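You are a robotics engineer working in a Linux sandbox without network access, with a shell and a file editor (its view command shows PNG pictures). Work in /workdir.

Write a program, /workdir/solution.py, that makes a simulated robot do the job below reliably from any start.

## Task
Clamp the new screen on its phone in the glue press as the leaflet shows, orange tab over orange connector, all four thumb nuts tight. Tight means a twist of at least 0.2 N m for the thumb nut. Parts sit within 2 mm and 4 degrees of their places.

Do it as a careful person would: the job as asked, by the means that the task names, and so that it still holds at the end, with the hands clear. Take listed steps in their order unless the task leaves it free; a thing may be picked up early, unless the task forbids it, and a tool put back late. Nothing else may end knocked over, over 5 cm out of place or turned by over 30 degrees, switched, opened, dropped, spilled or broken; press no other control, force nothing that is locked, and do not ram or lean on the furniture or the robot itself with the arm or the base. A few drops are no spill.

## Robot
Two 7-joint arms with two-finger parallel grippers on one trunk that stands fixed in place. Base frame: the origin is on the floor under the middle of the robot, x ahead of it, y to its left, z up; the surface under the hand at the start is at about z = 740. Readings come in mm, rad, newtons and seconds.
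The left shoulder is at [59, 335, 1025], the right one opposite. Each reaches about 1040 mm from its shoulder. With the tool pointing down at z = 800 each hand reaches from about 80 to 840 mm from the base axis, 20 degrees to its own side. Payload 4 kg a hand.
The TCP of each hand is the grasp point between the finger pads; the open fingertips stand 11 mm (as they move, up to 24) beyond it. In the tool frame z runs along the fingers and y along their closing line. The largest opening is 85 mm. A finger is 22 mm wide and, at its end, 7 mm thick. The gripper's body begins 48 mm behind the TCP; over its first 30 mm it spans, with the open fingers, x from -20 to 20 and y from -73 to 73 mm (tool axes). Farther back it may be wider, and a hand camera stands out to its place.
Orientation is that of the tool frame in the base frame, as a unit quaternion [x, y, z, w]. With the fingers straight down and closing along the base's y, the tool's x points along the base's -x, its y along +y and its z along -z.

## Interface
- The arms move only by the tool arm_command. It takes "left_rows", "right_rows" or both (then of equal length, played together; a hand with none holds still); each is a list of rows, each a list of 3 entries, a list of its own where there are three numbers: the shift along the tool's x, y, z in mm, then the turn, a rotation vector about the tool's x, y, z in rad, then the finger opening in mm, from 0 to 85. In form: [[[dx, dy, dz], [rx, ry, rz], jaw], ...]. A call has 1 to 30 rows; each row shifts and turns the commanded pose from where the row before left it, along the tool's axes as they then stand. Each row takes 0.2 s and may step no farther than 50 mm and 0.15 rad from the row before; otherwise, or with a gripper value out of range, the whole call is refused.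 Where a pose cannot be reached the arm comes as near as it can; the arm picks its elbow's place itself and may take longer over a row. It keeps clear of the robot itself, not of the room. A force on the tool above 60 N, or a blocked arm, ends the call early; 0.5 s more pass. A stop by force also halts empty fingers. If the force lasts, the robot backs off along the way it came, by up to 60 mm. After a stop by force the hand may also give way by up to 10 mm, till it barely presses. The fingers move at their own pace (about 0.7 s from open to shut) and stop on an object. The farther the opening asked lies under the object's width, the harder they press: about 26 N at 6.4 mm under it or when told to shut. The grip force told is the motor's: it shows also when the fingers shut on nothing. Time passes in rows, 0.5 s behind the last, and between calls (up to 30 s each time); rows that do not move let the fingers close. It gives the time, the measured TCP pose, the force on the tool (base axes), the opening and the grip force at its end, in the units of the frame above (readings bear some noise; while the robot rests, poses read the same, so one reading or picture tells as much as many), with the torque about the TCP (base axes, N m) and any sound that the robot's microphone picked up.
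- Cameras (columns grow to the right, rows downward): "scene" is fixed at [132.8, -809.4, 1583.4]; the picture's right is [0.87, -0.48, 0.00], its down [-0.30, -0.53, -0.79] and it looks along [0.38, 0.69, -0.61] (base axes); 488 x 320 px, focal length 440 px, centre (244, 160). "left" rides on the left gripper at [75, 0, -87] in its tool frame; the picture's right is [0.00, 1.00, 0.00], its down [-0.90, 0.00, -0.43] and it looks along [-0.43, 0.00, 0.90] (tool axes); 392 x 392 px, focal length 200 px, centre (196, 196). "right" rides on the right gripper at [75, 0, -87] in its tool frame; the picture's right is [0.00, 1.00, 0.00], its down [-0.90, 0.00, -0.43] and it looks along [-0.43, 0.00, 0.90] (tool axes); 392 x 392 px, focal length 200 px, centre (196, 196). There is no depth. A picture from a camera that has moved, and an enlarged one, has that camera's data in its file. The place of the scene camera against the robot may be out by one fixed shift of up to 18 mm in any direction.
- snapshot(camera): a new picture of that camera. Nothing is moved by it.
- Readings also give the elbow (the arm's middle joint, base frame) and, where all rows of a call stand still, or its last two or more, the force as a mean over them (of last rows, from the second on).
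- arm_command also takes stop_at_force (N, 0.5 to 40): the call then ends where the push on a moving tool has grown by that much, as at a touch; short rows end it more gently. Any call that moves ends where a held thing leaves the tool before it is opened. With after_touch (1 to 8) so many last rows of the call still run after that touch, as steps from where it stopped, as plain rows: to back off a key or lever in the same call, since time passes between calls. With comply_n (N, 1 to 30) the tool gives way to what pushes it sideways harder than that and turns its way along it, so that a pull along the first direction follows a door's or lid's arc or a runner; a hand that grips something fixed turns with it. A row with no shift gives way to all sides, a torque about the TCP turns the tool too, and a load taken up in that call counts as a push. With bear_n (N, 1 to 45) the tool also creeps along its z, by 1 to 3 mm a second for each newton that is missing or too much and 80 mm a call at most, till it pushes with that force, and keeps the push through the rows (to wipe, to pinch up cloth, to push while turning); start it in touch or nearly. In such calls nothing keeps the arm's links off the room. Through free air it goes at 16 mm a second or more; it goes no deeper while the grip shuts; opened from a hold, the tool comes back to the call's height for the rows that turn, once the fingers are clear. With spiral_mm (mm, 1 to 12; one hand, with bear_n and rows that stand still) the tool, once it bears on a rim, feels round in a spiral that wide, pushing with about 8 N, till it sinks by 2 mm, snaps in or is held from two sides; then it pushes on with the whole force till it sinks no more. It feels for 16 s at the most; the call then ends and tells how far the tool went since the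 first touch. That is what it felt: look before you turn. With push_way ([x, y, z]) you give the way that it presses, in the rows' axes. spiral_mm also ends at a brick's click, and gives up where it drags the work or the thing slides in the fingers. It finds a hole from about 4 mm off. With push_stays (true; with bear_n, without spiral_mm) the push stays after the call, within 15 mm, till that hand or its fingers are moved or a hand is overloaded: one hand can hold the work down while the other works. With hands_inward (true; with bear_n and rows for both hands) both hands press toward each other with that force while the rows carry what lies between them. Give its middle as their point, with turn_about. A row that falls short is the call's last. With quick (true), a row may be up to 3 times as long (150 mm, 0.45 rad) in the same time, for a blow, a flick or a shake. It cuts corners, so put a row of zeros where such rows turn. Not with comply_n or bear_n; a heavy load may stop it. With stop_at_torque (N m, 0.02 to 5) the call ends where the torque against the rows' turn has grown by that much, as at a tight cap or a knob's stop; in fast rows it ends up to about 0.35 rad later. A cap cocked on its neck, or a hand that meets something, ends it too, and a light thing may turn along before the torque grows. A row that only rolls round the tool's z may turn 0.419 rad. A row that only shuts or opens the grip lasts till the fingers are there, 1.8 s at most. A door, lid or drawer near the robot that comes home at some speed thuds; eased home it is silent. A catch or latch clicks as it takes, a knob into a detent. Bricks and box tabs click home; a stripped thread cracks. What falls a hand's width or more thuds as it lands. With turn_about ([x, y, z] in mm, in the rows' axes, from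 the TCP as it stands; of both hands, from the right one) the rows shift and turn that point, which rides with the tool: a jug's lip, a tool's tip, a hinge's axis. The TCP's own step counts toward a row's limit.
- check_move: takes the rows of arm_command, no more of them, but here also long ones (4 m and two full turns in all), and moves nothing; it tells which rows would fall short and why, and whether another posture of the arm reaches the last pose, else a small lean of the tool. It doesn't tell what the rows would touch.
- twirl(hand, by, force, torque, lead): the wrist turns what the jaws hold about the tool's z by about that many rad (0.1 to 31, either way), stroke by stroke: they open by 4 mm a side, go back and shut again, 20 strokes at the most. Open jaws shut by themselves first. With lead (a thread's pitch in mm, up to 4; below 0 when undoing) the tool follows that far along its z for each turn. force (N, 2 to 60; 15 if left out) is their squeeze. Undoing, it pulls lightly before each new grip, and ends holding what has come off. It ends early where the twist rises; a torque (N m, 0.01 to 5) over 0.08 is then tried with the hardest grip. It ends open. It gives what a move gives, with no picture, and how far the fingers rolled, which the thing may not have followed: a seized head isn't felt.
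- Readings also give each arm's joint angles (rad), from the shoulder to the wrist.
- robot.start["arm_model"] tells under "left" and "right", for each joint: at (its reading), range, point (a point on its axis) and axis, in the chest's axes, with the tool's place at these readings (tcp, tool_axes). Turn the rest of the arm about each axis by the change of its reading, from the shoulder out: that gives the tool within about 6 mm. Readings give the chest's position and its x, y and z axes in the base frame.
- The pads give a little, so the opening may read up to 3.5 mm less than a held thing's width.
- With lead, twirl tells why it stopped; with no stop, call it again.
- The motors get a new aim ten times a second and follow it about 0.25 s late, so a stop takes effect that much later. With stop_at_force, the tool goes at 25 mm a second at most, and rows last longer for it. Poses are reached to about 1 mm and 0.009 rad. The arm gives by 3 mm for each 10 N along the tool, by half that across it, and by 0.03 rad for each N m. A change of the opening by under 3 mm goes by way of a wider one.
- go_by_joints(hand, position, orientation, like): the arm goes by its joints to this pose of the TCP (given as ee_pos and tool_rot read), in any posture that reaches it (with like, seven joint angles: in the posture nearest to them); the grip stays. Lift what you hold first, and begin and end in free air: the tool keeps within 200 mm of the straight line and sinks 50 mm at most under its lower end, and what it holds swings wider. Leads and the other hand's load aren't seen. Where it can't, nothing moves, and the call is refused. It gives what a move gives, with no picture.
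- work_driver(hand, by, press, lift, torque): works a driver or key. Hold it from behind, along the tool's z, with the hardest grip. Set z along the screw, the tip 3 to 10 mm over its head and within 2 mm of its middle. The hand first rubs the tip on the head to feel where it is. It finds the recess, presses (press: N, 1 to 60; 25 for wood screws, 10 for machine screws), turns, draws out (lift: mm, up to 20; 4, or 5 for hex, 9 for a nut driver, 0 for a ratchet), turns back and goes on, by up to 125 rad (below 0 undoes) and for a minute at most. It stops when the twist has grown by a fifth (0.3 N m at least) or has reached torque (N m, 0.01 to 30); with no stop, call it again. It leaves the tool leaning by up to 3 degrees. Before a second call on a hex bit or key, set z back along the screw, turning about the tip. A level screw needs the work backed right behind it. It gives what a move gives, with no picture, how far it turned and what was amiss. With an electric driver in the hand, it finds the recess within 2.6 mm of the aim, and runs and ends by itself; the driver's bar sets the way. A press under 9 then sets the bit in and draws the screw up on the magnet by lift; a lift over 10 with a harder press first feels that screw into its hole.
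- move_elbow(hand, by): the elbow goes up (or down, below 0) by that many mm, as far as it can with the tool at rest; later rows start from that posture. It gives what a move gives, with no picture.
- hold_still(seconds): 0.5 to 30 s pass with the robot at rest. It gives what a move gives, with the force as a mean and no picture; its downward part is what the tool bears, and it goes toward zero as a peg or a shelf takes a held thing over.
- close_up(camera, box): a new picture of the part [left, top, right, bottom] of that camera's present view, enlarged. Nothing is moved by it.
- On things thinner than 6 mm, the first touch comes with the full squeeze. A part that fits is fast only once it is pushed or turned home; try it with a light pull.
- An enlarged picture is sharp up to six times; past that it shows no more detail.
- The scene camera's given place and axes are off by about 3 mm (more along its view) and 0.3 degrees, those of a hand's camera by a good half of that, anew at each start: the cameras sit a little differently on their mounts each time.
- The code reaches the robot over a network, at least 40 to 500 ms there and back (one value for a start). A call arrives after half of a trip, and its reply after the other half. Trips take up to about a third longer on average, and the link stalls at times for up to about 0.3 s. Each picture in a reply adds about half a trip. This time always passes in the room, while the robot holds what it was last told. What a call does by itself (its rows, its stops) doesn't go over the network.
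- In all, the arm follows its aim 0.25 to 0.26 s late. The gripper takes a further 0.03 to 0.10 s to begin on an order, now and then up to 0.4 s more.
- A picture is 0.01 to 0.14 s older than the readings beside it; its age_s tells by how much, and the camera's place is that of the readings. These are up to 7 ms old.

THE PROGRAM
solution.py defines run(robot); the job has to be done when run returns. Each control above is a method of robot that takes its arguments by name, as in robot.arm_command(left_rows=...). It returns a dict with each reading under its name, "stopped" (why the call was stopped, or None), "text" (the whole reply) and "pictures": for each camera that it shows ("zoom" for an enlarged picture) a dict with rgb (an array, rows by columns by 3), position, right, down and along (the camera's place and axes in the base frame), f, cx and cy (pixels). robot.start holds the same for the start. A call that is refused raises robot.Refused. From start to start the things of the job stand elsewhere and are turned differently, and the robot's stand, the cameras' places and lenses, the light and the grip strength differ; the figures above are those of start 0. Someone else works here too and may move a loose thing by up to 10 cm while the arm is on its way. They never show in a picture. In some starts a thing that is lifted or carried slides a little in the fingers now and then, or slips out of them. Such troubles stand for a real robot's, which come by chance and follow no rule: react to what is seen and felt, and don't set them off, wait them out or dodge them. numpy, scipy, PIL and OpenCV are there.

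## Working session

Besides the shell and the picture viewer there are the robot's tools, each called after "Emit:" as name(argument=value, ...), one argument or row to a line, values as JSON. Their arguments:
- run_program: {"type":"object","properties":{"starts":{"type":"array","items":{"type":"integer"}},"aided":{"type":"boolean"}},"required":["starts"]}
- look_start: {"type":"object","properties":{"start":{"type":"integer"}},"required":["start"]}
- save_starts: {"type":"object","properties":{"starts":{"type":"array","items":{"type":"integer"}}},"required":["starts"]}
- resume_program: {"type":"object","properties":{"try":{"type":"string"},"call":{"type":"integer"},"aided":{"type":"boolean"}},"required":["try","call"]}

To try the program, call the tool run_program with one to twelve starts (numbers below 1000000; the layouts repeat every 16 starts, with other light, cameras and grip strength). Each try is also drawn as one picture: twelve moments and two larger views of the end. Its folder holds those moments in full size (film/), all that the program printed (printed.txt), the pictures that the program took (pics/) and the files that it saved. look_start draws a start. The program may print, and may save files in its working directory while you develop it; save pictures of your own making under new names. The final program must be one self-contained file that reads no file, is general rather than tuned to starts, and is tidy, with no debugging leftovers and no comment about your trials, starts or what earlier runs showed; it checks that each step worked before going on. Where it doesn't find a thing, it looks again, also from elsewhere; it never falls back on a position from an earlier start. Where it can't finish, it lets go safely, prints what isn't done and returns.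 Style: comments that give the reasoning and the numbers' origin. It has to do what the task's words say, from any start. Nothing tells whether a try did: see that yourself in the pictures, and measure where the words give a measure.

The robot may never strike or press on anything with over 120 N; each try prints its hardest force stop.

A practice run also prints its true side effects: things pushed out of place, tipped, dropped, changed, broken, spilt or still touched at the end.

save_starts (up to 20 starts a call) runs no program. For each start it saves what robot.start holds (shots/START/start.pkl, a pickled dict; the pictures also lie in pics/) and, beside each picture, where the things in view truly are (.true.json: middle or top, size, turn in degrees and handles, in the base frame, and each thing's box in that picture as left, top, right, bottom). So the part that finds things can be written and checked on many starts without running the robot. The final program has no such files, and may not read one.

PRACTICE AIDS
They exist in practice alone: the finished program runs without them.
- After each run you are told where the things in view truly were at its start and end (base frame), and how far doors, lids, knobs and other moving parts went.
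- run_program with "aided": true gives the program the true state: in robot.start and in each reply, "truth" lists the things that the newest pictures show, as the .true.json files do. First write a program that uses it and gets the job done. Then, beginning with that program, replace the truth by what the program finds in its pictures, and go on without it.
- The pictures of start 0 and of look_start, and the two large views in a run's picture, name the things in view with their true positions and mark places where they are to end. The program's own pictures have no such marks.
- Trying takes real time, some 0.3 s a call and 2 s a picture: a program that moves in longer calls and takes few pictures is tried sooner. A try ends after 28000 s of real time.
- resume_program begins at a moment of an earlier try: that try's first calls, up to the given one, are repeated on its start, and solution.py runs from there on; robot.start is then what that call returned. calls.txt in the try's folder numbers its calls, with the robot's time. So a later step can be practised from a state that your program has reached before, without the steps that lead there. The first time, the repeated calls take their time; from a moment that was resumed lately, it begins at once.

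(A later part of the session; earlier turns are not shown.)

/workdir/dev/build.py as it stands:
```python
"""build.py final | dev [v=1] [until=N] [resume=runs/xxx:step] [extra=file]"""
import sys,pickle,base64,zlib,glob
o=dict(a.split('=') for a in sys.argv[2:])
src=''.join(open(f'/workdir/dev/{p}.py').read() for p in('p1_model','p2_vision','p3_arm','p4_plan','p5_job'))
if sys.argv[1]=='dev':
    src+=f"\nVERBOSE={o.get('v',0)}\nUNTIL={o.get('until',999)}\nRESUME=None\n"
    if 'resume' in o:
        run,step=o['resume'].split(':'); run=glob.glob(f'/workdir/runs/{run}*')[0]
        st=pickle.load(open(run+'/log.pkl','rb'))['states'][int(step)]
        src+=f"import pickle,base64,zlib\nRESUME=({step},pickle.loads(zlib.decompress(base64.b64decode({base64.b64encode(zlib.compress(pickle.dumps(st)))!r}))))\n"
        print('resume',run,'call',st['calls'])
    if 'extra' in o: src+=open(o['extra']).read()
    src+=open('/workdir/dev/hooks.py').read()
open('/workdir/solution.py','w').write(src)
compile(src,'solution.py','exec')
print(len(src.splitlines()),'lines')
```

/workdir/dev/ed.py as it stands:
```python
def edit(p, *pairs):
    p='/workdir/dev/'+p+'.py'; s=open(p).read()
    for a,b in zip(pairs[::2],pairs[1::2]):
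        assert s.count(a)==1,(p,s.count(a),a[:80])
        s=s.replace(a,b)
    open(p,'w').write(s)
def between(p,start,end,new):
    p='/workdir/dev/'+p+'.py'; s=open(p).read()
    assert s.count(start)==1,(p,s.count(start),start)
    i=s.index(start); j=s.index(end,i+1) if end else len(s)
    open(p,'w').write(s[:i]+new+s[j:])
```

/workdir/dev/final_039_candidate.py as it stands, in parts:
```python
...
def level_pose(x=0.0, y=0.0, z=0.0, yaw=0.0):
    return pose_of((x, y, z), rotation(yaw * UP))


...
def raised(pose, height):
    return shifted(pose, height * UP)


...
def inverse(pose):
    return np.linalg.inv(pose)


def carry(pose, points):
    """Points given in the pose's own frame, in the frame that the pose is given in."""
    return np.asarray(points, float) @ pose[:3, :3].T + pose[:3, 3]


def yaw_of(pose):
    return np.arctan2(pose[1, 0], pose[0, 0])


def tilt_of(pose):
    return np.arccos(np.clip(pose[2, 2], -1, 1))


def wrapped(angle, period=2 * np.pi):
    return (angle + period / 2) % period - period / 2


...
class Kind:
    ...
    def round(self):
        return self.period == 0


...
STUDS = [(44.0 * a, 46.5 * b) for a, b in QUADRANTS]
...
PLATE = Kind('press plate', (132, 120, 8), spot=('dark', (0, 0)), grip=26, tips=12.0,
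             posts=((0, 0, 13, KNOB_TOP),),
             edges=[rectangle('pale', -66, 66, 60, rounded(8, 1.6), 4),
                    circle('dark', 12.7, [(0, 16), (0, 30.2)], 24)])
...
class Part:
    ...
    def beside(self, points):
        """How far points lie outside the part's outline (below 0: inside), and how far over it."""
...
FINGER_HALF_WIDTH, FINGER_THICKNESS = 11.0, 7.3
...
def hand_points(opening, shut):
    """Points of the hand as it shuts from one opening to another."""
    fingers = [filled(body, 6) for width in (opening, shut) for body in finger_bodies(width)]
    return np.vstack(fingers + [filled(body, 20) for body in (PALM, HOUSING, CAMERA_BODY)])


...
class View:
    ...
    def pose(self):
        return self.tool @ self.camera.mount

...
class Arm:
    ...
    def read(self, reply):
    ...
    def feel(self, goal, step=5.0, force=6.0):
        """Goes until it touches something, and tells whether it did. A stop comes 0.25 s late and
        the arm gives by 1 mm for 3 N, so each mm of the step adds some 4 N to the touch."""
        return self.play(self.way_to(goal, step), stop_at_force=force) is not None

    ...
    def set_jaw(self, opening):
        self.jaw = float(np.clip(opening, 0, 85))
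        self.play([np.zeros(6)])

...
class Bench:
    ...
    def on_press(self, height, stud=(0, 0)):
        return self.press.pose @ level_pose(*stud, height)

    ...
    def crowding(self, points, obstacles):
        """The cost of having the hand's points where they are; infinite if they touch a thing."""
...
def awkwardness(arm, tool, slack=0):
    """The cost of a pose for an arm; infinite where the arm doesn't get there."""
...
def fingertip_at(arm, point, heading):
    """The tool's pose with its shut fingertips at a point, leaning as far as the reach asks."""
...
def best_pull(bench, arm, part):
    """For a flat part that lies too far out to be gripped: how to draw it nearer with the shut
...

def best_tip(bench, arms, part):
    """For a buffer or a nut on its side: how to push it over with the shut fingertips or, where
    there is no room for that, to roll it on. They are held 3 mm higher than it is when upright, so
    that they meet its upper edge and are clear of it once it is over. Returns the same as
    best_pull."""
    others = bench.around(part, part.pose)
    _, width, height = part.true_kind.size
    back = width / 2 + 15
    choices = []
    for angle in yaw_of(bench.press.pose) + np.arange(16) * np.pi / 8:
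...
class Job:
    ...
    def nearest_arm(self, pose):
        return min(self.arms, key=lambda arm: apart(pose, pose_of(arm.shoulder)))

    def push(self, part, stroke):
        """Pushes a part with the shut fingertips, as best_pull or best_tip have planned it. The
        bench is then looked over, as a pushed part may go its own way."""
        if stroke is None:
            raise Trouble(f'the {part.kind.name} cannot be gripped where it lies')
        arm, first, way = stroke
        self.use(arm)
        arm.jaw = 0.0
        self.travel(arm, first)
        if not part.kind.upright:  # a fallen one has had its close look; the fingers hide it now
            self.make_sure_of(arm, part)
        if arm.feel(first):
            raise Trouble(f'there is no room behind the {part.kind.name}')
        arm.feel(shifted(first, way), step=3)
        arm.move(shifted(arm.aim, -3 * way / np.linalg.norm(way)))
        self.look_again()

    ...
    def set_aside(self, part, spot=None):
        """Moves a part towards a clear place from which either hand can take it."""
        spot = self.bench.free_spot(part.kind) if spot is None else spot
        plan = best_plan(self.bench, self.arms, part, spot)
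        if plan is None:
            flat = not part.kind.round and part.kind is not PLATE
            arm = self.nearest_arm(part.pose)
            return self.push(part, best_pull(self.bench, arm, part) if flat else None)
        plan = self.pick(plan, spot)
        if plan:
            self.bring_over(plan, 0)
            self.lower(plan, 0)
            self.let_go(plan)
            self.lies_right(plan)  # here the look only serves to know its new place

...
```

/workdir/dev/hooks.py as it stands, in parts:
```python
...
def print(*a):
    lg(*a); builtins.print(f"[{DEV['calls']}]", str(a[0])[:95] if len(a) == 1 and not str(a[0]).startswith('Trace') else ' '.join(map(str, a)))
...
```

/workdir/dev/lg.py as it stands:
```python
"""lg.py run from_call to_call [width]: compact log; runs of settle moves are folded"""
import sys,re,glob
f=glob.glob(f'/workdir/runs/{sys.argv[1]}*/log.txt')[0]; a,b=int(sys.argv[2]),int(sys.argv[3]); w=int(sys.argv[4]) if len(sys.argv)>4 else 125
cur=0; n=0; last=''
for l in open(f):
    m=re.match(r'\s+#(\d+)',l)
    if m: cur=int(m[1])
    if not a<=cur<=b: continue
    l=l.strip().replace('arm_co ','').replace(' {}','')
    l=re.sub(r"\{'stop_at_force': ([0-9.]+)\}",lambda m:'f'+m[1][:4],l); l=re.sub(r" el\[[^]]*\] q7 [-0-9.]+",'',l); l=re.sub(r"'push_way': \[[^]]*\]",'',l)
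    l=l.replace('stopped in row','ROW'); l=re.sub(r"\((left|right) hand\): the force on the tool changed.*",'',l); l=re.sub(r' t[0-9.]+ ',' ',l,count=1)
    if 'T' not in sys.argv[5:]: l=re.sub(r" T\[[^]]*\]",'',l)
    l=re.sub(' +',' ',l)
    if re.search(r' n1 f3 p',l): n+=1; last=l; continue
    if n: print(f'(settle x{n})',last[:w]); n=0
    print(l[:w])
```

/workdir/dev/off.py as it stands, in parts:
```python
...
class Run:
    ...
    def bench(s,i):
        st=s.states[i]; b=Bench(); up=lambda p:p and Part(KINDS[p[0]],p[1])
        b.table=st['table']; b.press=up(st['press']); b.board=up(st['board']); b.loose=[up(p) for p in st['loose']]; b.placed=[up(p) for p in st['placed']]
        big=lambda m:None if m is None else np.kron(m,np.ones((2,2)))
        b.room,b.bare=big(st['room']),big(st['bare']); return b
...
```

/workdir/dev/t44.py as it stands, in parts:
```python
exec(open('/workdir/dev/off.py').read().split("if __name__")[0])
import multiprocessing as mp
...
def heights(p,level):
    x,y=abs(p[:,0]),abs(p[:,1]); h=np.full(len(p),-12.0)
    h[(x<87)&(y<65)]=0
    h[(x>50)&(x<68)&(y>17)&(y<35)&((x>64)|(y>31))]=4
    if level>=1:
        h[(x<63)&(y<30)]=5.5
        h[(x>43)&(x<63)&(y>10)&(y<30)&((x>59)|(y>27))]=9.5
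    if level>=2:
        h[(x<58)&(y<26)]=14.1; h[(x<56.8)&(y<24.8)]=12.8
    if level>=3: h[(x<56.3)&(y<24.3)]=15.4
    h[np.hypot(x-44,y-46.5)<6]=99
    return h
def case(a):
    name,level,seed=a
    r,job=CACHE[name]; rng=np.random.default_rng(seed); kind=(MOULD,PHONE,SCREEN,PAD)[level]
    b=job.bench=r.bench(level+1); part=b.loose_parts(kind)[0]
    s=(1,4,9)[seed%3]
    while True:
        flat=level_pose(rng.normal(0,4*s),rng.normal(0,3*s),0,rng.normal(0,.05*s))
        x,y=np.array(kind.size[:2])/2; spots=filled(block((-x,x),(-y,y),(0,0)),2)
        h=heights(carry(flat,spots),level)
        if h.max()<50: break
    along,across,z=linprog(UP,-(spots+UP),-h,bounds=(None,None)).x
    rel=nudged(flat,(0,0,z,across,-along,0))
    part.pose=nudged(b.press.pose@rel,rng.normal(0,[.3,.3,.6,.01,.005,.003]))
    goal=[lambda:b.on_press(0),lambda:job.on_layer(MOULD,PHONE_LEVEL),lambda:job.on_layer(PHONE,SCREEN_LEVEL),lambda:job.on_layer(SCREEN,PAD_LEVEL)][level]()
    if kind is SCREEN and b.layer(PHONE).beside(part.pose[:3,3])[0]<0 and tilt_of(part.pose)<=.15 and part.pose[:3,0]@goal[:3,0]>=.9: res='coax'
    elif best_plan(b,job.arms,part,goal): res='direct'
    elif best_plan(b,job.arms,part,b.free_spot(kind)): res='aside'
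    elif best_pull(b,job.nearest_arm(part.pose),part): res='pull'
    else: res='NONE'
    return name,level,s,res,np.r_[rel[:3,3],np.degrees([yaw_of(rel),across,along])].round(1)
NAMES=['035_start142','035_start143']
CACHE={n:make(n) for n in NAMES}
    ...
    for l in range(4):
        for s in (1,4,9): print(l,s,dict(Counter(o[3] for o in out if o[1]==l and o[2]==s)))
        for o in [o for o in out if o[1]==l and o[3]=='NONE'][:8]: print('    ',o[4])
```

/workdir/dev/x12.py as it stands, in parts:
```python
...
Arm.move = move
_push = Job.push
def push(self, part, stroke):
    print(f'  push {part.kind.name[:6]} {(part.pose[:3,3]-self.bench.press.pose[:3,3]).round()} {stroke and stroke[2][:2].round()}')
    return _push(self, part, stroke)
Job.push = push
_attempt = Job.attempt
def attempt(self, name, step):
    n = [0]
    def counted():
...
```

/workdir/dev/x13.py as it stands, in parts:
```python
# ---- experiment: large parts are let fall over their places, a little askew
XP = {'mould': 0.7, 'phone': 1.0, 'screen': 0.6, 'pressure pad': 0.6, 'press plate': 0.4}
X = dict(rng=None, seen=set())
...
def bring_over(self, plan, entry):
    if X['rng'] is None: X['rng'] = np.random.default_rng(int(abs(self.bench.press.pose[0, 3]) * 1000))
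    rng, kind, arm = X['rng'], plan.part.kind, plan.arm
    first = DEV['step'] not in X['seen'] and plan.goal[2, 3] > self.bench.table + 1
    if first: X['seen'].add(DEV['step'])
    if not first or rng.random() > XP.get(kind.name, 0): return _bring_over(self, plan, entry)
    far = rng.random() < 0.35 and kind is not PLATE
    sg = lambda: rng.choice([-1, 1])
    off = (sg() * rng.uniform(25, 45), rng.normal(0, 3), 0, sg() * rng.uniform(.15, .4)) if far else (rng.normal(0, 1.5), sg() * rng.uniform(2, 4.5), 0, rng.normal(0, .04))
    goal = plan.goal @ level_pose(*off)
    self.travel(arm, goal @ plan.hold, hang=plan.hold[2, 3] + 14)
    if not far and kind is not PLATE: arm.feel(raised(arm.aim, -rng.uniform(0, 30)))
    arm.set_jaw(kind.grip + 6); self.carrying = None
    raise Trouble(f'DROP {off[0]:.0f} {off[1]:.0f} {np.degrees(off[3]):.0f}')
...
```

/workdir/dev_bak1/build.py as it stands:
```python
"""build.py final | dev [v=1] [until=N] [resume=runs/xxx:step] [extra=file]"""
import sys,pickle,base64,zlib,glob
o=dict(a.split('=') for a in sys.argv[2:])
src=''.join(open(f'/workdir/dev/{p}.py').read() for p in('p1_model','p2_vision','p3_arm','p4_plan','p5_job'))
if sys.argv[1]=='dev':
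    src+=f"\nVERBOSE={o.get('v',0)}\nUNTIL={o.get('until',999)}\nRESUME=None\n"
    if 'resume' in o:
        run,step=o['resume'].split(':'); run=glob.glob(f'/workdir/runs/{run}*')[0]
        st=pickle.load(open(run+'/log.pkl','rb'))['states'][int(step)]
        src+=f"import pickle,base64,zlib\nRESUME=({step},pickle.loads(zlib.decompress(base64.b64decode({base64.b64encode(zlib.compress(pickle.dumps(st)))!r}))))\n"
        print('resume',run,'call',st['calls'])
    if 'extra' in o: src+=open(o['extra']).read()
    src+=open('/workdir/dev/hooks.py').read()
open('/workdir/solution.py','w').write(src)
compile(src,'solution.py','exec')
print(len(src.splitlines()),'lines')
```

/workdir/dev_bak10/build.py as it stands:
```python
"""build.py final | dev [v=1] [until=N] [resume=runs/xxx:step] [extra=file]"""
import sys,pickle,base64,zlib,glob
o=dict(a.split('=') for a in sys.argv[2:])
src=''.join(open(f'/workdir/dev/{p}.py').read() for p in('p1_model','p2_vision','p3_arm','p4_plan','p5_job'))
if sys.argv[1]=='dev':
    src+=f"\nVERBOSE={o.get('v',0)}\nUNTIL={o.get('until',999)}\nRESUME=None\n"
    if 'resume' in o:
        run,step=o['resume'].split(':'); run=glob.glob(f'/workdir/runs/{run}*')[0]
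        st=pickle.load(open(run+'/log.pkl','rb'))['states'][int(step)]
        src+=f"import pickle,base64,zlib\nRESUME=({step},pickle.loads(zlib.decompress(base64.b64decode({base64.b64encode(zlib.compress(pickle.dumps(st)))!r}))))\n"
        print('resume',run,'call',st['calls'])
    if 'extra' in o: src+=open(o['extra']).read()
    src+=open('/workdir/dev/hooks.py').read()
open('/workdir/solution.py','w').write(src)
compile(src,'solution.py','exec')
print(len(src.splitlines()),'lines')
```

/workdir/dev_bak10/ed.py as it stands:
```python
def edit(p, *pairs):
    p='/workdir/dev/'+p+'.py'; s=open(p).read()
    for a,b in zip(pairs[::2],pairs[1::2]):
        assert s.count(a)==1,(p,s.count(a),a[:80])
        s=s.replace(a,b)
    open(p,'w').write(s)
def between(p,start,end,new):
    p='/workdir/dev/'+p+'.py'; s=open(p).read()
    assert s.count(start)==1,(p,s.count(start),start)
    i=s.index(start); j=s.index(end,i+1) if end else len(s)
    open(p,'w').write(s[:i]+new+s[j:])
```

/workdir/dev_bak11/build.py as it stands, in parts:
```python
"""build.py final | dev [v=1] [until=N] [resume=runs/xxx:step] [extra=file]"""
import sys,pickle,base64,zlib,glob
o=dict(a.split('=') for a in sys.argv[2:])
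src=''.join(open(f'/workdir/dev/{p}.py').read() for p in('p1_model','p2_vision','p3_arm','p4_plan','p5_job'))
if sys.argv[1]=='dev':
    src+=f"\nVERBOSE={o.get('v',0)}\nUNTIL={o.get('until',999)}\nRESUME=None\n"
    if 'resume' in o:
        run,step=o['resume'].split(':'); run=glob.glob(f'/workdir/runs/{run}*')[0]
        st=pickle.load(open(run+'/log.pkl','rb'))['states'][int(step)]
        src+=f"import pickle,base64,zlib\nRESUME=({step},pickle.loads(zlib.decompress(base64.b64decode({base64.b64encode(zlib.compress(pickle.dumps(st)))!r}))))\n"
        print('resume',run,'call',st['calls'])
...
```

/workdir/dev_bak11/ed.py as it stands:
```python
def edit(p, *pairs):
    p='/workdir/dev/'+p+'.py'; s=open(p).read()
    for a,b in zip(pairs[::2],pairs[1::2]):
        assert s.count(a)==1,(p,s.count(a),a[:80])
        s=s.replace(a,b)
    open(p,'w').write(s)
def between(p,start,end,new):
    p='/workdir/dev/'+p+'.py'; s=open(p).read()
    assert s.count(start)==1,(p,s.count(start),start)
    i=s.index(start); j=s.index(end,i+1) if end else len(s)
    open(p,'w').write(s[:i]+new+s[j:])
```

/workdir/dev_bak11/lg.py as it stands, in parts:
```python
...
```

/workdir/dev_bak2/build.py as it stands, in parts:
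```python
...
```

View /workdir/pics/m1.png

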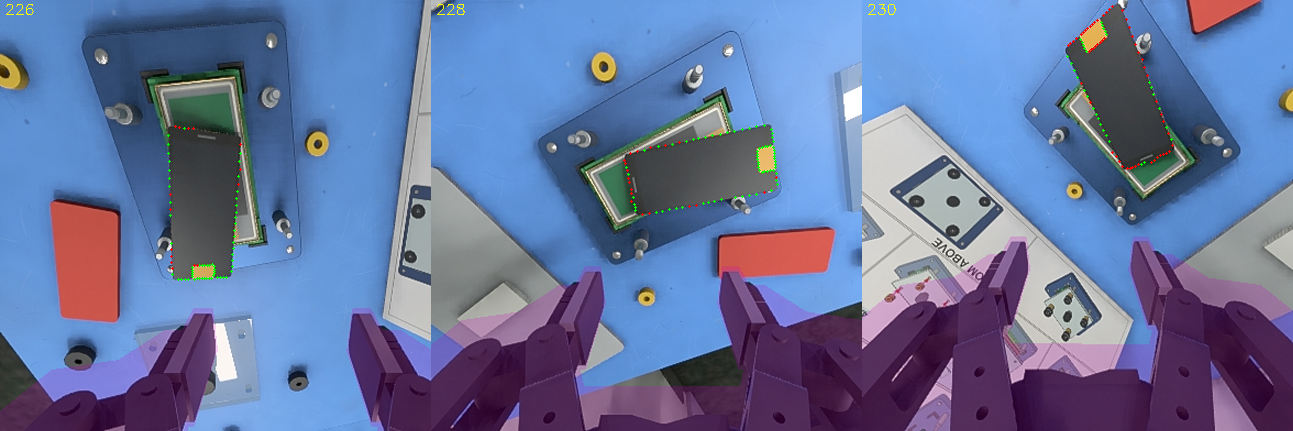

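```bash
cd /workdir; python3 - <<'EOF'
import sys; sys.path.insert(0,'/workdir/dev')
from ed import *
edit('p4_plan', '''def best_tip(bench, arms, part):
''', '''def best_nudge(bench, arm, part):
    """For a flat part that has fallen between the studs and can't be gripped there: how to push a
    long side towards the press's middle line. 15 mm are enough to get it off a stud's shoulder.
    Returns the same as best_pull."""
    press, half = bench.press.pose, part.kind.size[1] / 2
    if bench.press.beside(part.pose[:3, 3])[0] > 0:
        return None
    others = [other for other in bench.parts if other is not part]
    choices = []
    for along, sign, quarter in product(range(-50, 51, 10), (1, -1), range(4)):
        edge = carry(part.pose, (along, sign * half, 0))
        out = sign * level_pose(yaw=yaw_of(part.pose))[:3, 1]
        # The push ends 5 mm short of that side's place, so the fingers stay off the layers.
        astray = (edge - press[:3, 3]) @ press[:3, 1] * np.sign(out @ press[:3, 1]) - half
        depth = min(astray - 5, 15)
        touching = (FINGER_THICKNESS, FINGER_HALF_WIDTH)[quarter % 2]
        first = fingertip_at(arm, edge + (touching + 4) * out,
                             yaw_of(part.pose) + quarter * np.pi / 2)
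        hand, way = carry(first, hand_points(0, 0)), -(depth + 4) * out
        cost = awkwardness(arm, first, slack=12) + abs(along) / 30 - depth / 3
        cost += sum(bench.crowding(hand + share * way, others) for share in (0, 0.5, 1))
        if depth > 2 and cost < np.inf:
            choices.append((cost, arm, first, way))
    return min(choices, key=lambda choice: choice[0])[1:] if choices else None


def best_tip(bench, arms, part):
''')
edit('p5_job', '''            flat = not part.kind.round and part.kind is not PLATE
            arm = self.nearest_arm(part.pose)
            return self.push(part, best_pull(self.bench, arm, part) if flat else None)
''', '''            arm, stroke = self.nearest_arm(part.pose), None
            if not part.kind.round and part.kind is not PLATE:
                stroke = best_nudge(self.bench, arm, part) or best_pull(self.bench, arm, part)
            return self.push(part, stroke)
''', '''as best_pull or best_tip have planned it. The
        bench is then looked over, as a pushed part may go its own way."""''', '''along a planned stroke. The bench is then
        looked over, as a pushed part may go its own way."""''')
s=open('/workdir/dev/t44.py').read()
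s=s.replace("h[np.hypot(x-44,y-46.5)<6]=99","h[np.hypot(x-44,y-46.5)<6]=22; h[np.hypot(x-44,y-46.5)<3]=99").replace("if h.max()<50: break","if h.max()<50 and (s!=4 or h.max()==22): break").replace("    elif best_pull(","    elif best_nudge(b,job.nearest_arm(part.pose),part): res='nudge'\n    elif best_pull(").replace("s=(1,4,9)[seed%3]","s=(4,4,9)[seed%3]").replace("for s in (1,4,9)","for s in (4,9)").replace("NAMES=['035_start142','035_start143']","NAMES=['035_start142','038_start162']")
open('/workdir/dev/t45.py','w').write(s)
EOF
time OMP_NUM_THREADS=1 OPENBLAS_NUM_THREADS=1 timeout 560 python3 dev/t45.py 150; python3 dev/lg.py 038_start167 118 146 120
```

```text
0 4 {'direct': 77, 'pull': 2, 'NONE': 2, 'nudge': 13, 'aside': 6}
0 9 {'direct': 28, 'aside': 20, 'nudge': 1, 'pull': 1}
     [-12.9  -4.1  11.   12.  -21.   -0. ]
     [-17.3  -7.1  11.    9.9 -21.   -0. ]
1 4 {'aside': 16, 'direct': 40, 'nudge': 44}
1 9 {'direct': 41, 'aside': 7, 'nudge': 1, 'pull': 1}
2 4 {'aside': 8, 'nudge': 33, 'coax': 49, 'direct': 10}
2 9 {'coax': 33, 'direct': 14, 'aside': 2, 'nudge': 1}
3 4 {'direct': 100}
3 9 {'direct': 50}
#118 l n7 f6.0 p[674. 98.1 800.7] w49.4 g40.6 F[-0.2 0.2 -0.1]
fit screen v[119] [674.11 98.54 780.78] yaw -89.74 tilt [0.07 0.21] share 0.96 moved [-0.02 -0.05 -0.05]
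#120 l n3 f6.0 p[674.3 98.7 789. ] w49.4 g40.3 F[0.5 1.5 0. ]
#121 l n9 f3.0 p[674.3 98.2 787.6] w49.4 g40.0 F[-0.2 0.7 0.1] ROW 6 
#122 l n1 f6.0 p[674.3 98.2 787.6] w49.4 g40.0 F[-0.5 0.6 -0.1]
(settle x17) #139 l n1 f3 p[674.9 99.1 788.5] w48.8 g40.2 F[ 0.7 -0.1 -0.5]
#140 l n1 p[674.6 98.3 787.9] w56.9 g0.1 F[ 0.7 -0.4 0. ]
#141 l n1 p[674.2 98.5 798.9] w56.9 g0.0 F[-0.3 -0.4 -0.4]
#142 l n1 p[675.3 98.8 800.9] w56.9 g0.0 F[ 0.1 -0.1 -0.5]
fit screen v[143] [670.88 99.34 765.19] yaw -90.00 tilt [0.01 0.01] share 0.87 moved [ 0.19 -4.23 0.03]
fit tab v[143] [670.97 99.32 765.21] yaw -89.95 tilt [0.01 0.01] share 1.00 moved [0.02 0.09 0.02]
#144 l n1 p[675.3 98.7 800.8] w0.0 g34.9 F[ 0.5 0.1 -0.5]
#145 l n9 f6.0 p[713.5 79.1 796.8] w0.0 g34.7 F[ 0.9 -1.3 0.1]
#146 l n4 f3 p[713.9 79.3 790.8] w0.0 g34.7 F[0.1 0.6 1. ]
real	1m45.160s
user	3m25.499s
sys	0m0.591s
```

```bash
cd /workdir; python3 - <<'EOF'
s=open('/workdir/dev/x13.py').read()
s=s.replace("XP = {'mould': 0.7, 'phone': 1.0, 'screen': 0.6, 'pressure pad': 0.6, 'press plate': 0.4}","XP = {'mould': 0.6, 'phone': 1.0, 'screen': 1.0}")
s=s.replace("    goal = plan.goal @ level_pose(*off)\n","""    far = True
    while True:
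        off = (rng.normal(0, 22), rng.normal(0, 8), 0, rng.normal(0, .2))
        gap = Part(kind, plan.goal @ level_pose(*off)).beside(np.array([self.bench.on_press(0, s)[:3, 3] for s in STUDS]))[0].min()
        if 3.3 < gap < 4.2: break
    goal = plan.goal @ level_pose(*off)
""").replace("    arm.set_jaw(kind.grip + 6); self","    arm.feel(raised(arm.aim, self.bench.on_press(25)[2, 3] - (arm.pose @ inverse(plan.hold))[2, 3]), step=2, force=3)\n    arm.set_jaw(kind.grip + 6); self")
s+='''
_push = Job.push
def push(self, part, stroke):
    rel = inverse(self.bench.press.pose) @ part.pose
    print(f'  push {rel[:3,3].round()} yaw {np.degrees(wrapped(yaw_of(rel), np.pi)):.0f} tilt {np.degrees(tilt_of(rel)):.0f} {stroke and stroke[2][:2].round()}')
    return _push(self, part, stroke)
Job.push = push
'''
open('/workdir/dev/x14.py','w').write(s)
EOF
python3 dev/build.py dev v=1 until=3 extra=dev/x14.py
```

```text
2398 lines
```

Emit:
run_program(
  starts=[165,162,163,164,166,169,157,168],
)

```text
start 165: the program ran to its end; ended at 628 s after 236 calls; force stops 0; side effects: none; picture: runs/039_start165/film.png
truly, at the start (base frame, mm): phone mould middle [770.0, 280.0, 751.0], turned -114.0 degrees; open phone middle [668.0, 286.0, 757.0], turned -79.0 degrees; replacement screen middle [580.0, 268.0, 754.0], turned -79.0 degrees; pressure pad middle [600.0, -16.0, 744.0], turned 69.0 degrees; press plate middle [668.0, -163.0, 756.0], turned -94.0 degrees; rubber buffer middle [811.0, 60.0, 745.0], turned -70.0 degrees; rubber buffer middle [574.0, -212.0, 745.0], turned -81.0 degrees; rubber buffer middle [608.0, 125.0, 745.0], turned -24.0 degrees; rubber buffer middle [527.0, -193.0, 745.0], turned -35.0 degrees; thumb nut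 middle [775.0, -211.0, 747.0], turned -156.0 degrees; thumb nut middle [554.0, -110.0, 747.0], turned -58.0 degrees; thumb nut middle [560.0, -256.0, 747.0], turned 23.0 degrees; thumb nut middle [672.0, -299.0, 747.0], turned 100.0 degrees; screen parts board middle [668.0, 286.0, 746.0], turned -79.0 degrees; loan phone middle [778.0, -475.0, 814.0], turned -90.0 degrees
truly, at the end (base frame, mm): phone mould middle [725.0, 50.0, 757.0], turned -90.0 degrees; open phone middle [724.0, 50.0, 762.0], turned -90.0 degrees; replacement screen middle [720.0, 50.0, 772.0], turned -105.0 degrees; pressure pad middle [600.0, -16.0, 744.0], turned 69.0 degrees; press plate middle [668.0, -163.0, 756.0], turned -94.0 degrees; rubber buffer middle [811.0, 60.0, 745.0], turned -70.0 degrees; rubber buffer middle [574.0, -212.0, 745.0], turned -81.0 degrees; rubber buffer middle [608.0, 125.0, 745.0], turned -24.0 degrees; rubber buffer middle [527.0, -193.0, 745.0], turned -35.0 degrees; thumb nut middle [775.0, -211.0, 747.0], turned -156.0 degrees; thumb nut middle [554.0, -110.0, 747.0], turned -58.0 degrees; thumb nut middle [560.0, -256.0, 747.0], turned 23.0 degrees; thumb nut middle [672.0, -299.0, 747.0], turned 100.0 degrees; leaflet middle [987.0, 69.0, 873.0], turned -92.0 degrees; screen parts board middle [668.0, 286.0, 746.0], turned -79.0 degrees
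[64] phone: DROP -13 -12 -7
[89]   got [-12. -10.] yaw -7 tilt 5 shift -0 
[127] screen: DROP 0 -6 -14
[149] screen: the screen is not seen on the phone
[171] screen: the screen is not seen on the phone
[194] screen: the screen is not seen on the phone
[217] screen: the screen is not seen on the phone
[236] 
KeyError: 'given up'

[236] END call 236 t 627 real 923

start 162: the program ran to its end; ended at 458 s after 248 calls; force stops 0; side effects: none; picture: runs/039_start162/film.png
truly, at the start (base frame, mm): phone mould middle [538.0, 186.0, 745.0], turned 161.0 degrees; open phone middle [653.0, 343.0, 757.0], turned -99.0 degrees; replacement screen middle [564.0, 357.0, 754.0], turned -99.0 degrees; pressure pad middle [497.0, 66.0, 744.0], turned 77.0 degrees; press plate middle [737.0, -134.0, 756.0], turned -61.0 degrees; rubber buffer middle [503.0, -152.0, 745.0], turned 96.0 degrees; rubber buffer middle [587.0, -72.0, 745.0], turned 147.0 degrees; rubber buffer middle [599.0, -205.0, 745.0], turned 146.0 degrees; thumb nut middle [770.0, 117.0, 747.0], turned 91.0 degrees; thumb nut middle [607.0, 0.0, 747.0], turned 136.0 degrees; thumb nut middle [503.0, -103.0, 747.0], turned 35.0 degrees; thumb nut middle [608.0, -131.0, 747.0], turned -92.0 degrees; loan phone middle [728.0, -425.0, 814.0], turned -90.0 degrees; screen parts board middle [653.0, 343.0, 746.0], turned -99.0 degrees; loan phone middle [776.0, -425.0, 814.0], turned -90.0 degrees
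truly, at the end (base frame, mm): phone mould middle [675.0, 100.0, 757.0], turned 90.0 degrees; open phone middle [675.0, 100.0, 762.0], turned -90.0 degrees; replacement screen middle [675.0, 100.0, 766.0], turned -90.0 degrees; pressure pad middle [497.0, 66.0, 744.0], turned 77.0 degrees; press plate middle [737.0, -134.0, 756.0], turned -61.0 degrees; rubber buffer middle [503.0, -152.0, 745.0], turned 96.0 degrees; rubber buffer middle [587.0, -72.0, 745.0], turned 147.0 degrees; rubber buffer middle [599.0, -205.0, 745.0], turned 146.0 degrees; thumb nut middle [770.0, 117.0, 747.0], turned 91.0 degrees; thumb nut middle [607.0, 0.0, 747.0], turned 136.0 degrees; thumb nut middle [503.0, -103.0, 747.0], turned 35.0 degrees; thumb nut middle [608.0, -131.0, 747.0], turned -92.0 degrees; screen parts board middle [653.0, 343.0, 746.0], turned -99.0 degrees; loan phone middle [728.0, -425.0, 814.0], turned -90.0 degrees
[79] phone: DROP 3 10 9
[98]   push [ 5. 10. 11.] yaw 8 tilt 9 [-11.  -2.]
[123]   push [ 5.  8. 10.] yaw 10 tilt 10 [-10.  -2.]
[152]   got [5. 8.] yaw 10 tilt 8 shift -0 
[186] screen: DROP -5 -8 14
[216]   got [-4. -9.] yaw 14 tilt 8 shift -1 
[248] The screen is clamped on its phone, with all four thumb nuts tight.
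[248] END call 248 t 458 real 594

start 163: the program ran to its end; ended at 913 s after 350 calls; force stops 0; side effects: none; picture: runs/039_start163/film.png
truly, at the start (base frame, mm): phone mould middle [698.0, 438.0, 750.0], turned -176.0 degrees; open phone middle [557.0, 364.0, 757.0], turned -95.0 degrees; replacement screen middle [467.0, 372.0, 754.0], turned -95.0 degrees; pressure pad middle [493.0, 178.0, 744.0], turned -132.0 degrees; press plate middle [723.0, -200.0, 756.0], turned -69.0 degrees; rubber buffer middle [531.0, -52.0, 745.0], turned -17.0 degrees; rubber buffer middle [698.0, 190.0, 745.0], turned -103.0 degrees; rubber buffer middle [437.0, -216.0, 745.0], turned 77.0 degrees; rubber buffer middle [614.0, -39.0, 745.0], turned -69.0 degrees; thumb nut middle [733.0, 77.0, 747.0], turned -4.0 degrees; thumb nut middle [701.0, -22.0, 747.0], turned -49.0 degrees; thumb nut middle [584.0, -121.0, 747.0], turned -145.0 degrees; thumb nut middle [538.0, -176.0, 747.0], turned -47.0 degrees; screen parts board middle [557.0, 364.0, 746.0], turned -95.0 degrees; loan phone middle [678.0, -425.0, 814.0], turned -90.0 degrees; leaflet middle [890.0, 146.0, 873.0], turned -89.0 degrees
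truly, at the end (base frame, mm): phone mould middle [625.0, 100.0, 757.0], turned 90.0 degrees; open phone middle [626.0, 100.0, 762.0], turned -90.0 degrees; replacement screen middle [625.0, 101.0, 772.0], turned -70.0 degrees; pressure pad middle [493.0, 178.0, 744.0], turned -132.0 degrees; press plate middle [723.0, -200.0, 756.0], turned -69.0 degrees; rubber buffer middle [531.0, -52.0, 745.0], turned -17.0 degrees; rubber buffer middle [698.0, 190.0, 745.0], turned -103.0 degrees; rubber buffer middle [437.0, -216.0, 745.0], turned 77.0 degrees; rubber buffer middle [614.0, -39.0, 745.0], turned -69.0 degrees; thumb nut middle [733.0, 77.0, 747.0], turned -4.0 degrees; thumb nut middle [701.0, -22.0, 747.0], turned -49.0 degrees; thumb nut middle [584.0, -121.0, 747.0], turned -145.0 degrees; thumb nut middle [538.0, -176.0, 747.0], turned -47.0 degrees; leaflet middle [890.0, 146.0, 873.0], turned -89.0 degrees; screen parts board middle [557.0, 364.0, 746.0], turned -95.0 degrees; loan phone middle [678.0, -425.0, 814.0], turned -90.0 degrees
[39] mould: the left arm was stopped in row 6 (left hand): the held thing left the tool; the command
[69] mould: DROP 31 -10 -10
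[94]   got [-40.  -7.] yaw -11 tilt 3 shift 40 aside
[155] phone: DROP 5 7 13
[176]   push [ 6.  9. 11.] yaw 9 tilt 10 [-10.  -2.]
[205]   got [7. 9.] yaw 9 tilt 3 shift 0 
[250] screen: DROP -1 -0 20
[271] screen: the screen is no longer where it was
[291] screen: the screen is no longer where it was
[311] screen: the screen is no longer where it was
[332] screen: the screen is no longer where it was
[350] 
KeyError: 'given up'

[350] END call 350 t 913 real 1220

start 164: the program ran to its end; ended at 959 s after 448 calls; force stops 0; side effects: none; picture: runs/039_start164/film.png
truly, at the start (base frame, mm): phone mould middle [678.0, 367.0, 750.0], turned -105.0 degrees; open phone middle [595.0, 254.0, 757.0], turned -75.0 degrees; replacement screen middle [508.0, 230.0, 754.0], turned -75.0 degrees; pressure pad middle [448.0, -70.0, 744.0], turned 92.0 degrees; press plate middle [617.0, -174.0, 756.0], turned -89.0 degrees; rubber buffer middle [449.0, -216.0, 745.0], turned -180.0 degrees; rubber buffer middle [723.0, -179.0, 745.0], turned 147.0 degrees; rubber buffer middle [477.0, 30.0, 745.0], turned 31.0 degrees; thumb nut middle [728.0, 84.0, 747.0], turned -121.0 degrees; thumb nut middle [470.0, -281.0, 747.0], turned -111.0 degrees; thumb nut middle [512.0, -26.0, 747.0], turned -167.0 degrees; thumb nut middle [522.0, -288.0, 747.0], turned -157.0 degrees; screen parts board middle [595.0, 254.0, 746.0], turned -75.0 degrees
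truly, at the end (base frame, mm): phone mould middle [625.0, 50.0, 757.0], turned -90.0 degrees; open phone middle [626.0, 49.0, 762.0], turned -90.0 degrees; replacement screen middle [626.0, 49.0, 766.0], turned -90.0 degrees; pressure pad middle [448.0, -70.0, 744.0], turned 92.0 degrees; press plate middle [617.0, -174.0, 756.0], turned -89.0 degrees; rubber buffer middle [449.0, -216.0, 745.0], turned -180.0 degrees; rubber buffer middle [723.0, -179.0, 745.0], turned 147.0 degrees; rubber buffer middle [477.0, 30.0, 745.0], turned 31.0 degrees; thumb nut middle [728.0, 84.0, 747.0], turned -121.0 degrees; thumb nut middle [470.0, -281.0, 747.0], turned -111.0 degrees; thumb nut middle [512.0, -26.0, 747.0], turned -167.0 degrees; thumb nut middle [522.0, -288.0, 747.0], turned -157.0 degrees; screen parts board middle [595.0, 254.0, 746.0], turned -75.0 degrees; loan phone middle [678.0, -475.0, 814.0], turned -90.0 degrees; loan phone middle [726.0, -475.0, 814.0], turned -90.0 degrees
[43] mould: DROP -2 6 -9
[68]   got [ 4. -3.] yaw -8 tilt 1 shift -0 
[125] phone: DROP 23 9 16
[144]   push [25. 11. 15.] yaw 15 tilt 19 [-18.  -5.]
[178]   got [26. 11.] yaw 12 tilt 6 shift -19 
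[210] screen: DROP -1 -12 -8
[229]   push [ -0. -12.  20.] yaw -8 tilt 13 [13. -2.]
[261] screen: the screen is not in the fingers
[448] The screen is clamped on its phone, with all four thumb nuts tight.
[448] END call 448 t 959 real 1150

start 166: the program ran to its end; ended at 483 s after 295 calls; force stops 0; side effects: none; picture: runs/039_start166/film.png
truly, at the start (base frame, mm): phone mould middle [706.0, 247.0, 751.0], turned 110.0 degrees; open phone middle [605.0, 304.0, 757.0], turned -96.0 degrees; replacement screen middle [515.0, 314.0, 754.0], turned -96.0 degrees; pressure pad middle [463.0, 108.0, 744.0], turned 112.0 degrees; press plate middle [645.0, -180.0, 756.0], turned -59.0 degrees; rubber buffer middle [622.0, 153.0, 745.0], turned 132.0 degrees; rubber buffer middle [492.0, -157.0, 745.0], turned -47.0 degrees; rubber buffer middle [760.0, -109.0, 745.0], turned -156.0 degrees; rubber buffer middle [449.0, -292.0, 745.0], turned 151.0 degrees; thumb nut middle [753.0, -10.0, 747.0], turned 162.0 degrees; thumb nut middle [753.0, 56.0, 747.0], turned 124.0 degrees; thumb nut middle [475.0, -29.0, 747.0], turned -96.0 degrees; thumb nut middle [527.0, -245.0, 747.0], turned 25.0 degrees; screen parts board middle [605.0, 304.0, 746.0], turned -96.0 degrees
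truly, at the end (base frame, mm): phone mould middle [625.0, 50.0, 757.0], turned 90.0 degrees; open phone middle [625.0, 50.0, 762.0], turned -90.0 degrees; replacement screen middle [625.0, 50.0, 766.0], turned -90.0 degrees; pressure pad middle [463.0, 108.0, 744.0], turned 112.0 degrees; press plate middle [645.0, -180.0, 756.0], turned -59.0 degrees; rubber buffer middle [622.0, 153.0, 745.0], turned 132.0 degrees; rubber buffer middle [492.0, -157.0, 745.0], turned -47.0 degrees; rubber buffer middle [760.0, -109.0, 745.0], turned -156.0 degrees; thumb nut middle [475.0, -29.0, 747.0], turned -96.0 degrees; screen parts board middle [605.0, 304.0, 746.0], turned -96.0 degrees; loan phone middle [678.0, -475.0, 814.0], turned -90.0 degrees; loan phone middle [726.0, -475.0, 814.0], turned -90.0 degrees
[71] phone: DROP 11 -6 -17
[99]   got [12. -4.] yaw -16 tilt 0 shift -10 
[134] screen: DROP 15 15 7
[164] screen: the screen is not in the fingers
[295] The screen is clamped on its phone, with all four thumb nuts tight.
[295] END call 295 t 483 real 558

start 169: the program ran to its end; ended at 858 s after 562 calls; force stops 0; side effects: none; picture: runs/039_start169/film.png
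truly, at the start (base frame, mm): phone mould middle [754.0, 263.0, 751.0], turned 73.0 degrees; open phone middle [640.0, 260.0, 757.0], turned -111.0 degrees; replacement screen middle [556.0, 292.0, 754.0], turned -111.0 degrees; pressure pad middle [511.0, 30.0, 744.0], turned -50.0 degrees; press plate middle [741.0, -158.0, 756.0], turned -95.0 degrees; rubber buffer middle [543.0, -145.0, 745.0], turned -6.0 degrees; rubber buffer middle [546.0, -186.0, 745.0], turned 102.0 degrees; rubber buffer middle [496.0, -116.0, 745.0], turned 38.0 degrees; rubber buffer middle [535.0, -96.0, 745.0], turned -76.0 degrees; thumb nut middle [761.0, -49.0, 747.0], turned 29.0 degrees; thumb nut middle [669.0, -266.0, 747.0], turned 16.0 degrees; thumb nut middle [609.0, -213.0, 747.0], turned 135.0 degrees; thumb nut middle [634.0, -130.0, 747.0], turned -113.0 degrees; screen parts board middle [640.0, 260.0, 746.0], turned -111.0 degrees
truly, at the end (base frame, mm): phone mould middle [675.0, 50.0, 757.0], turned 90.0 degrees; open phone middle [675.0, 49.0, 762.0], turned -90.0 degrees; replacement screen middle [675.0, 49.0, 766.0], turned -90.0 degrees; pressure pad middle [511.0, 30.0, 744.0], turned -50.0 degrees; press plate middle [741.0, -158.0, 756.0], turned -95.0 degrees; rubber buffer middle [543.0, -145.0, 745.0], turned -6.0 degrees; rubber buffer middle [546.0, -186.0, 745.0], turned 102.0 degrees; rubber buffer middle [496.0, -116.0, 745.0], turned 38.0 degrees; rubber buffer middle [535.0, -96.0, 745.0], turned -76.0 degrees; thumb nut middle [761.0, -49.0, 747.0], turned 29.0 degrees; thumb nut middle [669.0, -266.0, 747.0], turned 16.0 degrees; thumb nut middle [609.0, -213.0, 747.0], turned 135.0 degrees; thumb nut middle [634.0, -130.0, 747.0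], turned -113.0 degrees; screen parts board middle [640.0, 260.0, 746.0], turned -111.0 degrees
[40] mould: DROP 7 -8 -7
[68]   got [-10.  11.] yaw -2 tilt 18 shift -0 
[98] phone: DROP -13 -11 -6
[124]   got [-13. -11.] yaw -5 tilt 5 shift -0 
[156] screen: DROP -1 -8 13
[247] screen: the screen is not seen on the phone
[562] The screen is clamped on its phone, with all four thumb nuts tight.
[562] END call 562 t 858 real 955

start 157: the program ran to its end; ended at 1135 s after 663 calls; force stops 0; side effects: none; picture: runs/039_start157/film.png
truly, at the start (base frame, mm): phone mould middle [619.0, 405.0, 750.0], turned -46.0 degrees; open phone middle [504.0, 316.0, 757.0], turned -93.0 degrees; replacement screen middle [414.0, 320.0, 754.0], turned -93.0 degrees; pressure pad middle [387.0, -54.0, 744.0], turned -137.0 degrees; press plate middle [590.0, -137.0, 756.0], turned 76.0 degrees; rubber buffer middle [344.0, 58.0, 745.0], turned -68.0 degrees; rubber buffer middle [534.0, -268.0, 745.0], turned 19.0 degrees; rubber buffer middle [481.0, -92.0, 745.0], turned -34.0 degrees; rubber buffer middle [443.0, -304.0, 745.0], turned -164.0 degrees; thumb nut middle [353.0, -224.0, 747.0], turned 105.0 degrees; thumb nut middle [390.0, -273.0, 747.0], turned 81.0 degrees; thumb nut middle [476.0, -241.0, 747.0], turned 37.0 degrees; thumb nut middle [417.0, -196.0, 747.0], turned -116.0 degrees; loan phone middle [578.0, -475.0, 814.0], turned -90.0 degrees; loan phone middle [626.0, -475.0, 814.0], turned -90.0 degrees; loan phone middle [674.0, -475.0, 814.0], turned -90.0 degrees
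truly, at the end (base frame, mm): phone mould middle [525.0, 50.0, 757.0], turned -90.0 degrees; open phone middle [525.0, 50.0, 762.0], turned -90.0 degrees; replacement screen middle [525.0, 50.0, 766.0], turned -90.0 degrees; pressure pad middle [387.0, -54.0, 744.0], turned -137.0 degrees; press plate middle [590.0, -137.0, 756.0], turned 76.0 degrees; rubber buffer middle [344.0, 58.0, 745.0], turned -68.0 degrees; rubber buffer middle [534.0, -268.0, 745.0], turned 19.0 degrees; rubber buffer middle [481.0, -92.0, 745.0], turned -34.0 degrees; rubber buffer middle [443.0, -304.0, 745.0], turned -164.0 degrees; thumb nut middle [353.0, -224.0, 747.0], turned 105.0 degrees; thumb nut middle [390.0, -273.0, 747.0], turned 81.0 degrees; thumb nut middle [476.0, -241.0, 747.0], turned 37.0 degrees; thumb nut middle [417.0, -196.0, 747.0], turned -116.0 degrees; screen parts board middle [504.0, 316.0, 746.0], turned -93.0 degrees; loan phone middle [578.0, -475.0, 814.0], turned -90.0 degrees; loan phone middle [626.0, -475.0, 814.0], turned -90.0 degrees
[49] mould: DROP 17 -5 9
[78]   got [-20.   1.] yaw 3 tilt 2 shift -10 
[102] phone: DROP -49 -16 -4
[130]   got [-48. -18.] yaw 1 tilt 22 shift -30 aside
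[185] screen: DROP -14 -11 13
[204]   push [-14. -12.  19.] yaw 13 tilt 13 [12.  3.]
[236] screen: the screen is not in the fingers
[624] screen: the screen does not drop into the phone
[663] The screen is clamped on its phone, with all four thumb nuts tight.
[663] END call 663 t 1135 real 1334

start 168: the program ran to its end; ended at 557 s after 277 calls; force stops 0; side effects: none; picture: runs/039_start168/film.png
truly, at the start (base frame, mm): phone mould middle [727.0, 323.0, 749.0], turned -14.0 degrees; open phone middle [552.0, 275.0, 757.0], turned -91.0 degrees; replacement screen middle [462.0, 276.0, 754.0], turned -91.0 degrees; pressure pad middle [532.0, -97.0, 744.0], turned -23.0 degrees; press plate middle [686.0, -182.0, 756.0], turned 96.0 degrees; rubber buffer middle [549.0, 77.0, 745.0], turned -99.0 degrees; rubber buffer middle [722.0, -35.0, 745.0], turned -161.0 degrees; rubber buffer middle [453.0, 41.0, 745.0], turned 132.0 degrees; rubber buffer middle [600.0, -288.0, 745.0], turned -109.0 degrees; thumb nut middle [478.0, -241.0, 747.0], turned -42.0 degrees; thumb nut middle [499.0, -174.0, 747.0], turned -104.0 degrees; thumb nut middle [653.0, -51.0, 747.0], turned -62.0 degrees; thumb nut middle [508.0, 24.0, 747.0], turned -41.0 degrees; screen parts board middle [552.0, 275.0, 746.0], turned -91.0 degrees
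truly, at the end (base frame, mm): phone mould middle [625.0, 50.0, 757.0], turned -90.0 degrees; open phone middle [625.0, 49.0, 762.0], turned -90.0 degrees; replacement screen middle [625.0, 50.0, 766.0], turned -90.0 degrees; pressure pad middle [532.0, -97.0, 744.0], turned -23.0 degrees; press plate middle [686.0, -182.0, 756.0], turned 96.0 degrees; rubber buffer middle [549.0, 77.0, 745.0], turned -99.0 degrees; rubber buffer middle [722.0, -35.0, 745.0], turned -161.0 degrees; rubber buffer middle [453.0, 41.0, 745.0], turned 132.0 degrees; rubber buffer middle [600.0, -288.0, 745.0], turned -109.0 degrees; thumb nut middle [653.0, -51.0, 747.0], turned -62.0 degrees; thumb nut middle [508.0, 24.0, 747.0], turned -41.0 degrees; screen parts board middle [552.0, 275.0, 746.0], turned -91.0 degrees; loan phone middle [678.0, -475.0, 814.0], turned -90.0 degrees; loan phone middle [726.0, -475.0, 814.0], turned -90.0 degrees
[80] phone: DROP -0 10 9
[101]   push [-0. 10. 10.] yaw 8 tilt 9 [-11.  -1.]
[131]   got [-0.  8.] yaw 9 tilt 6 shift 1 
[160] screen: DROP -5 4 20
[182] screen: the screen is not seen on the phone
[204] screen: the screen is not seen on the phone
[233]   got [-4.  5.] yaw 21 tilt 9 shift 11 
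[277] The screen is clamped on its phone, with all four thumb nuts tight.
[277] END call 277 t 557 real 853
```

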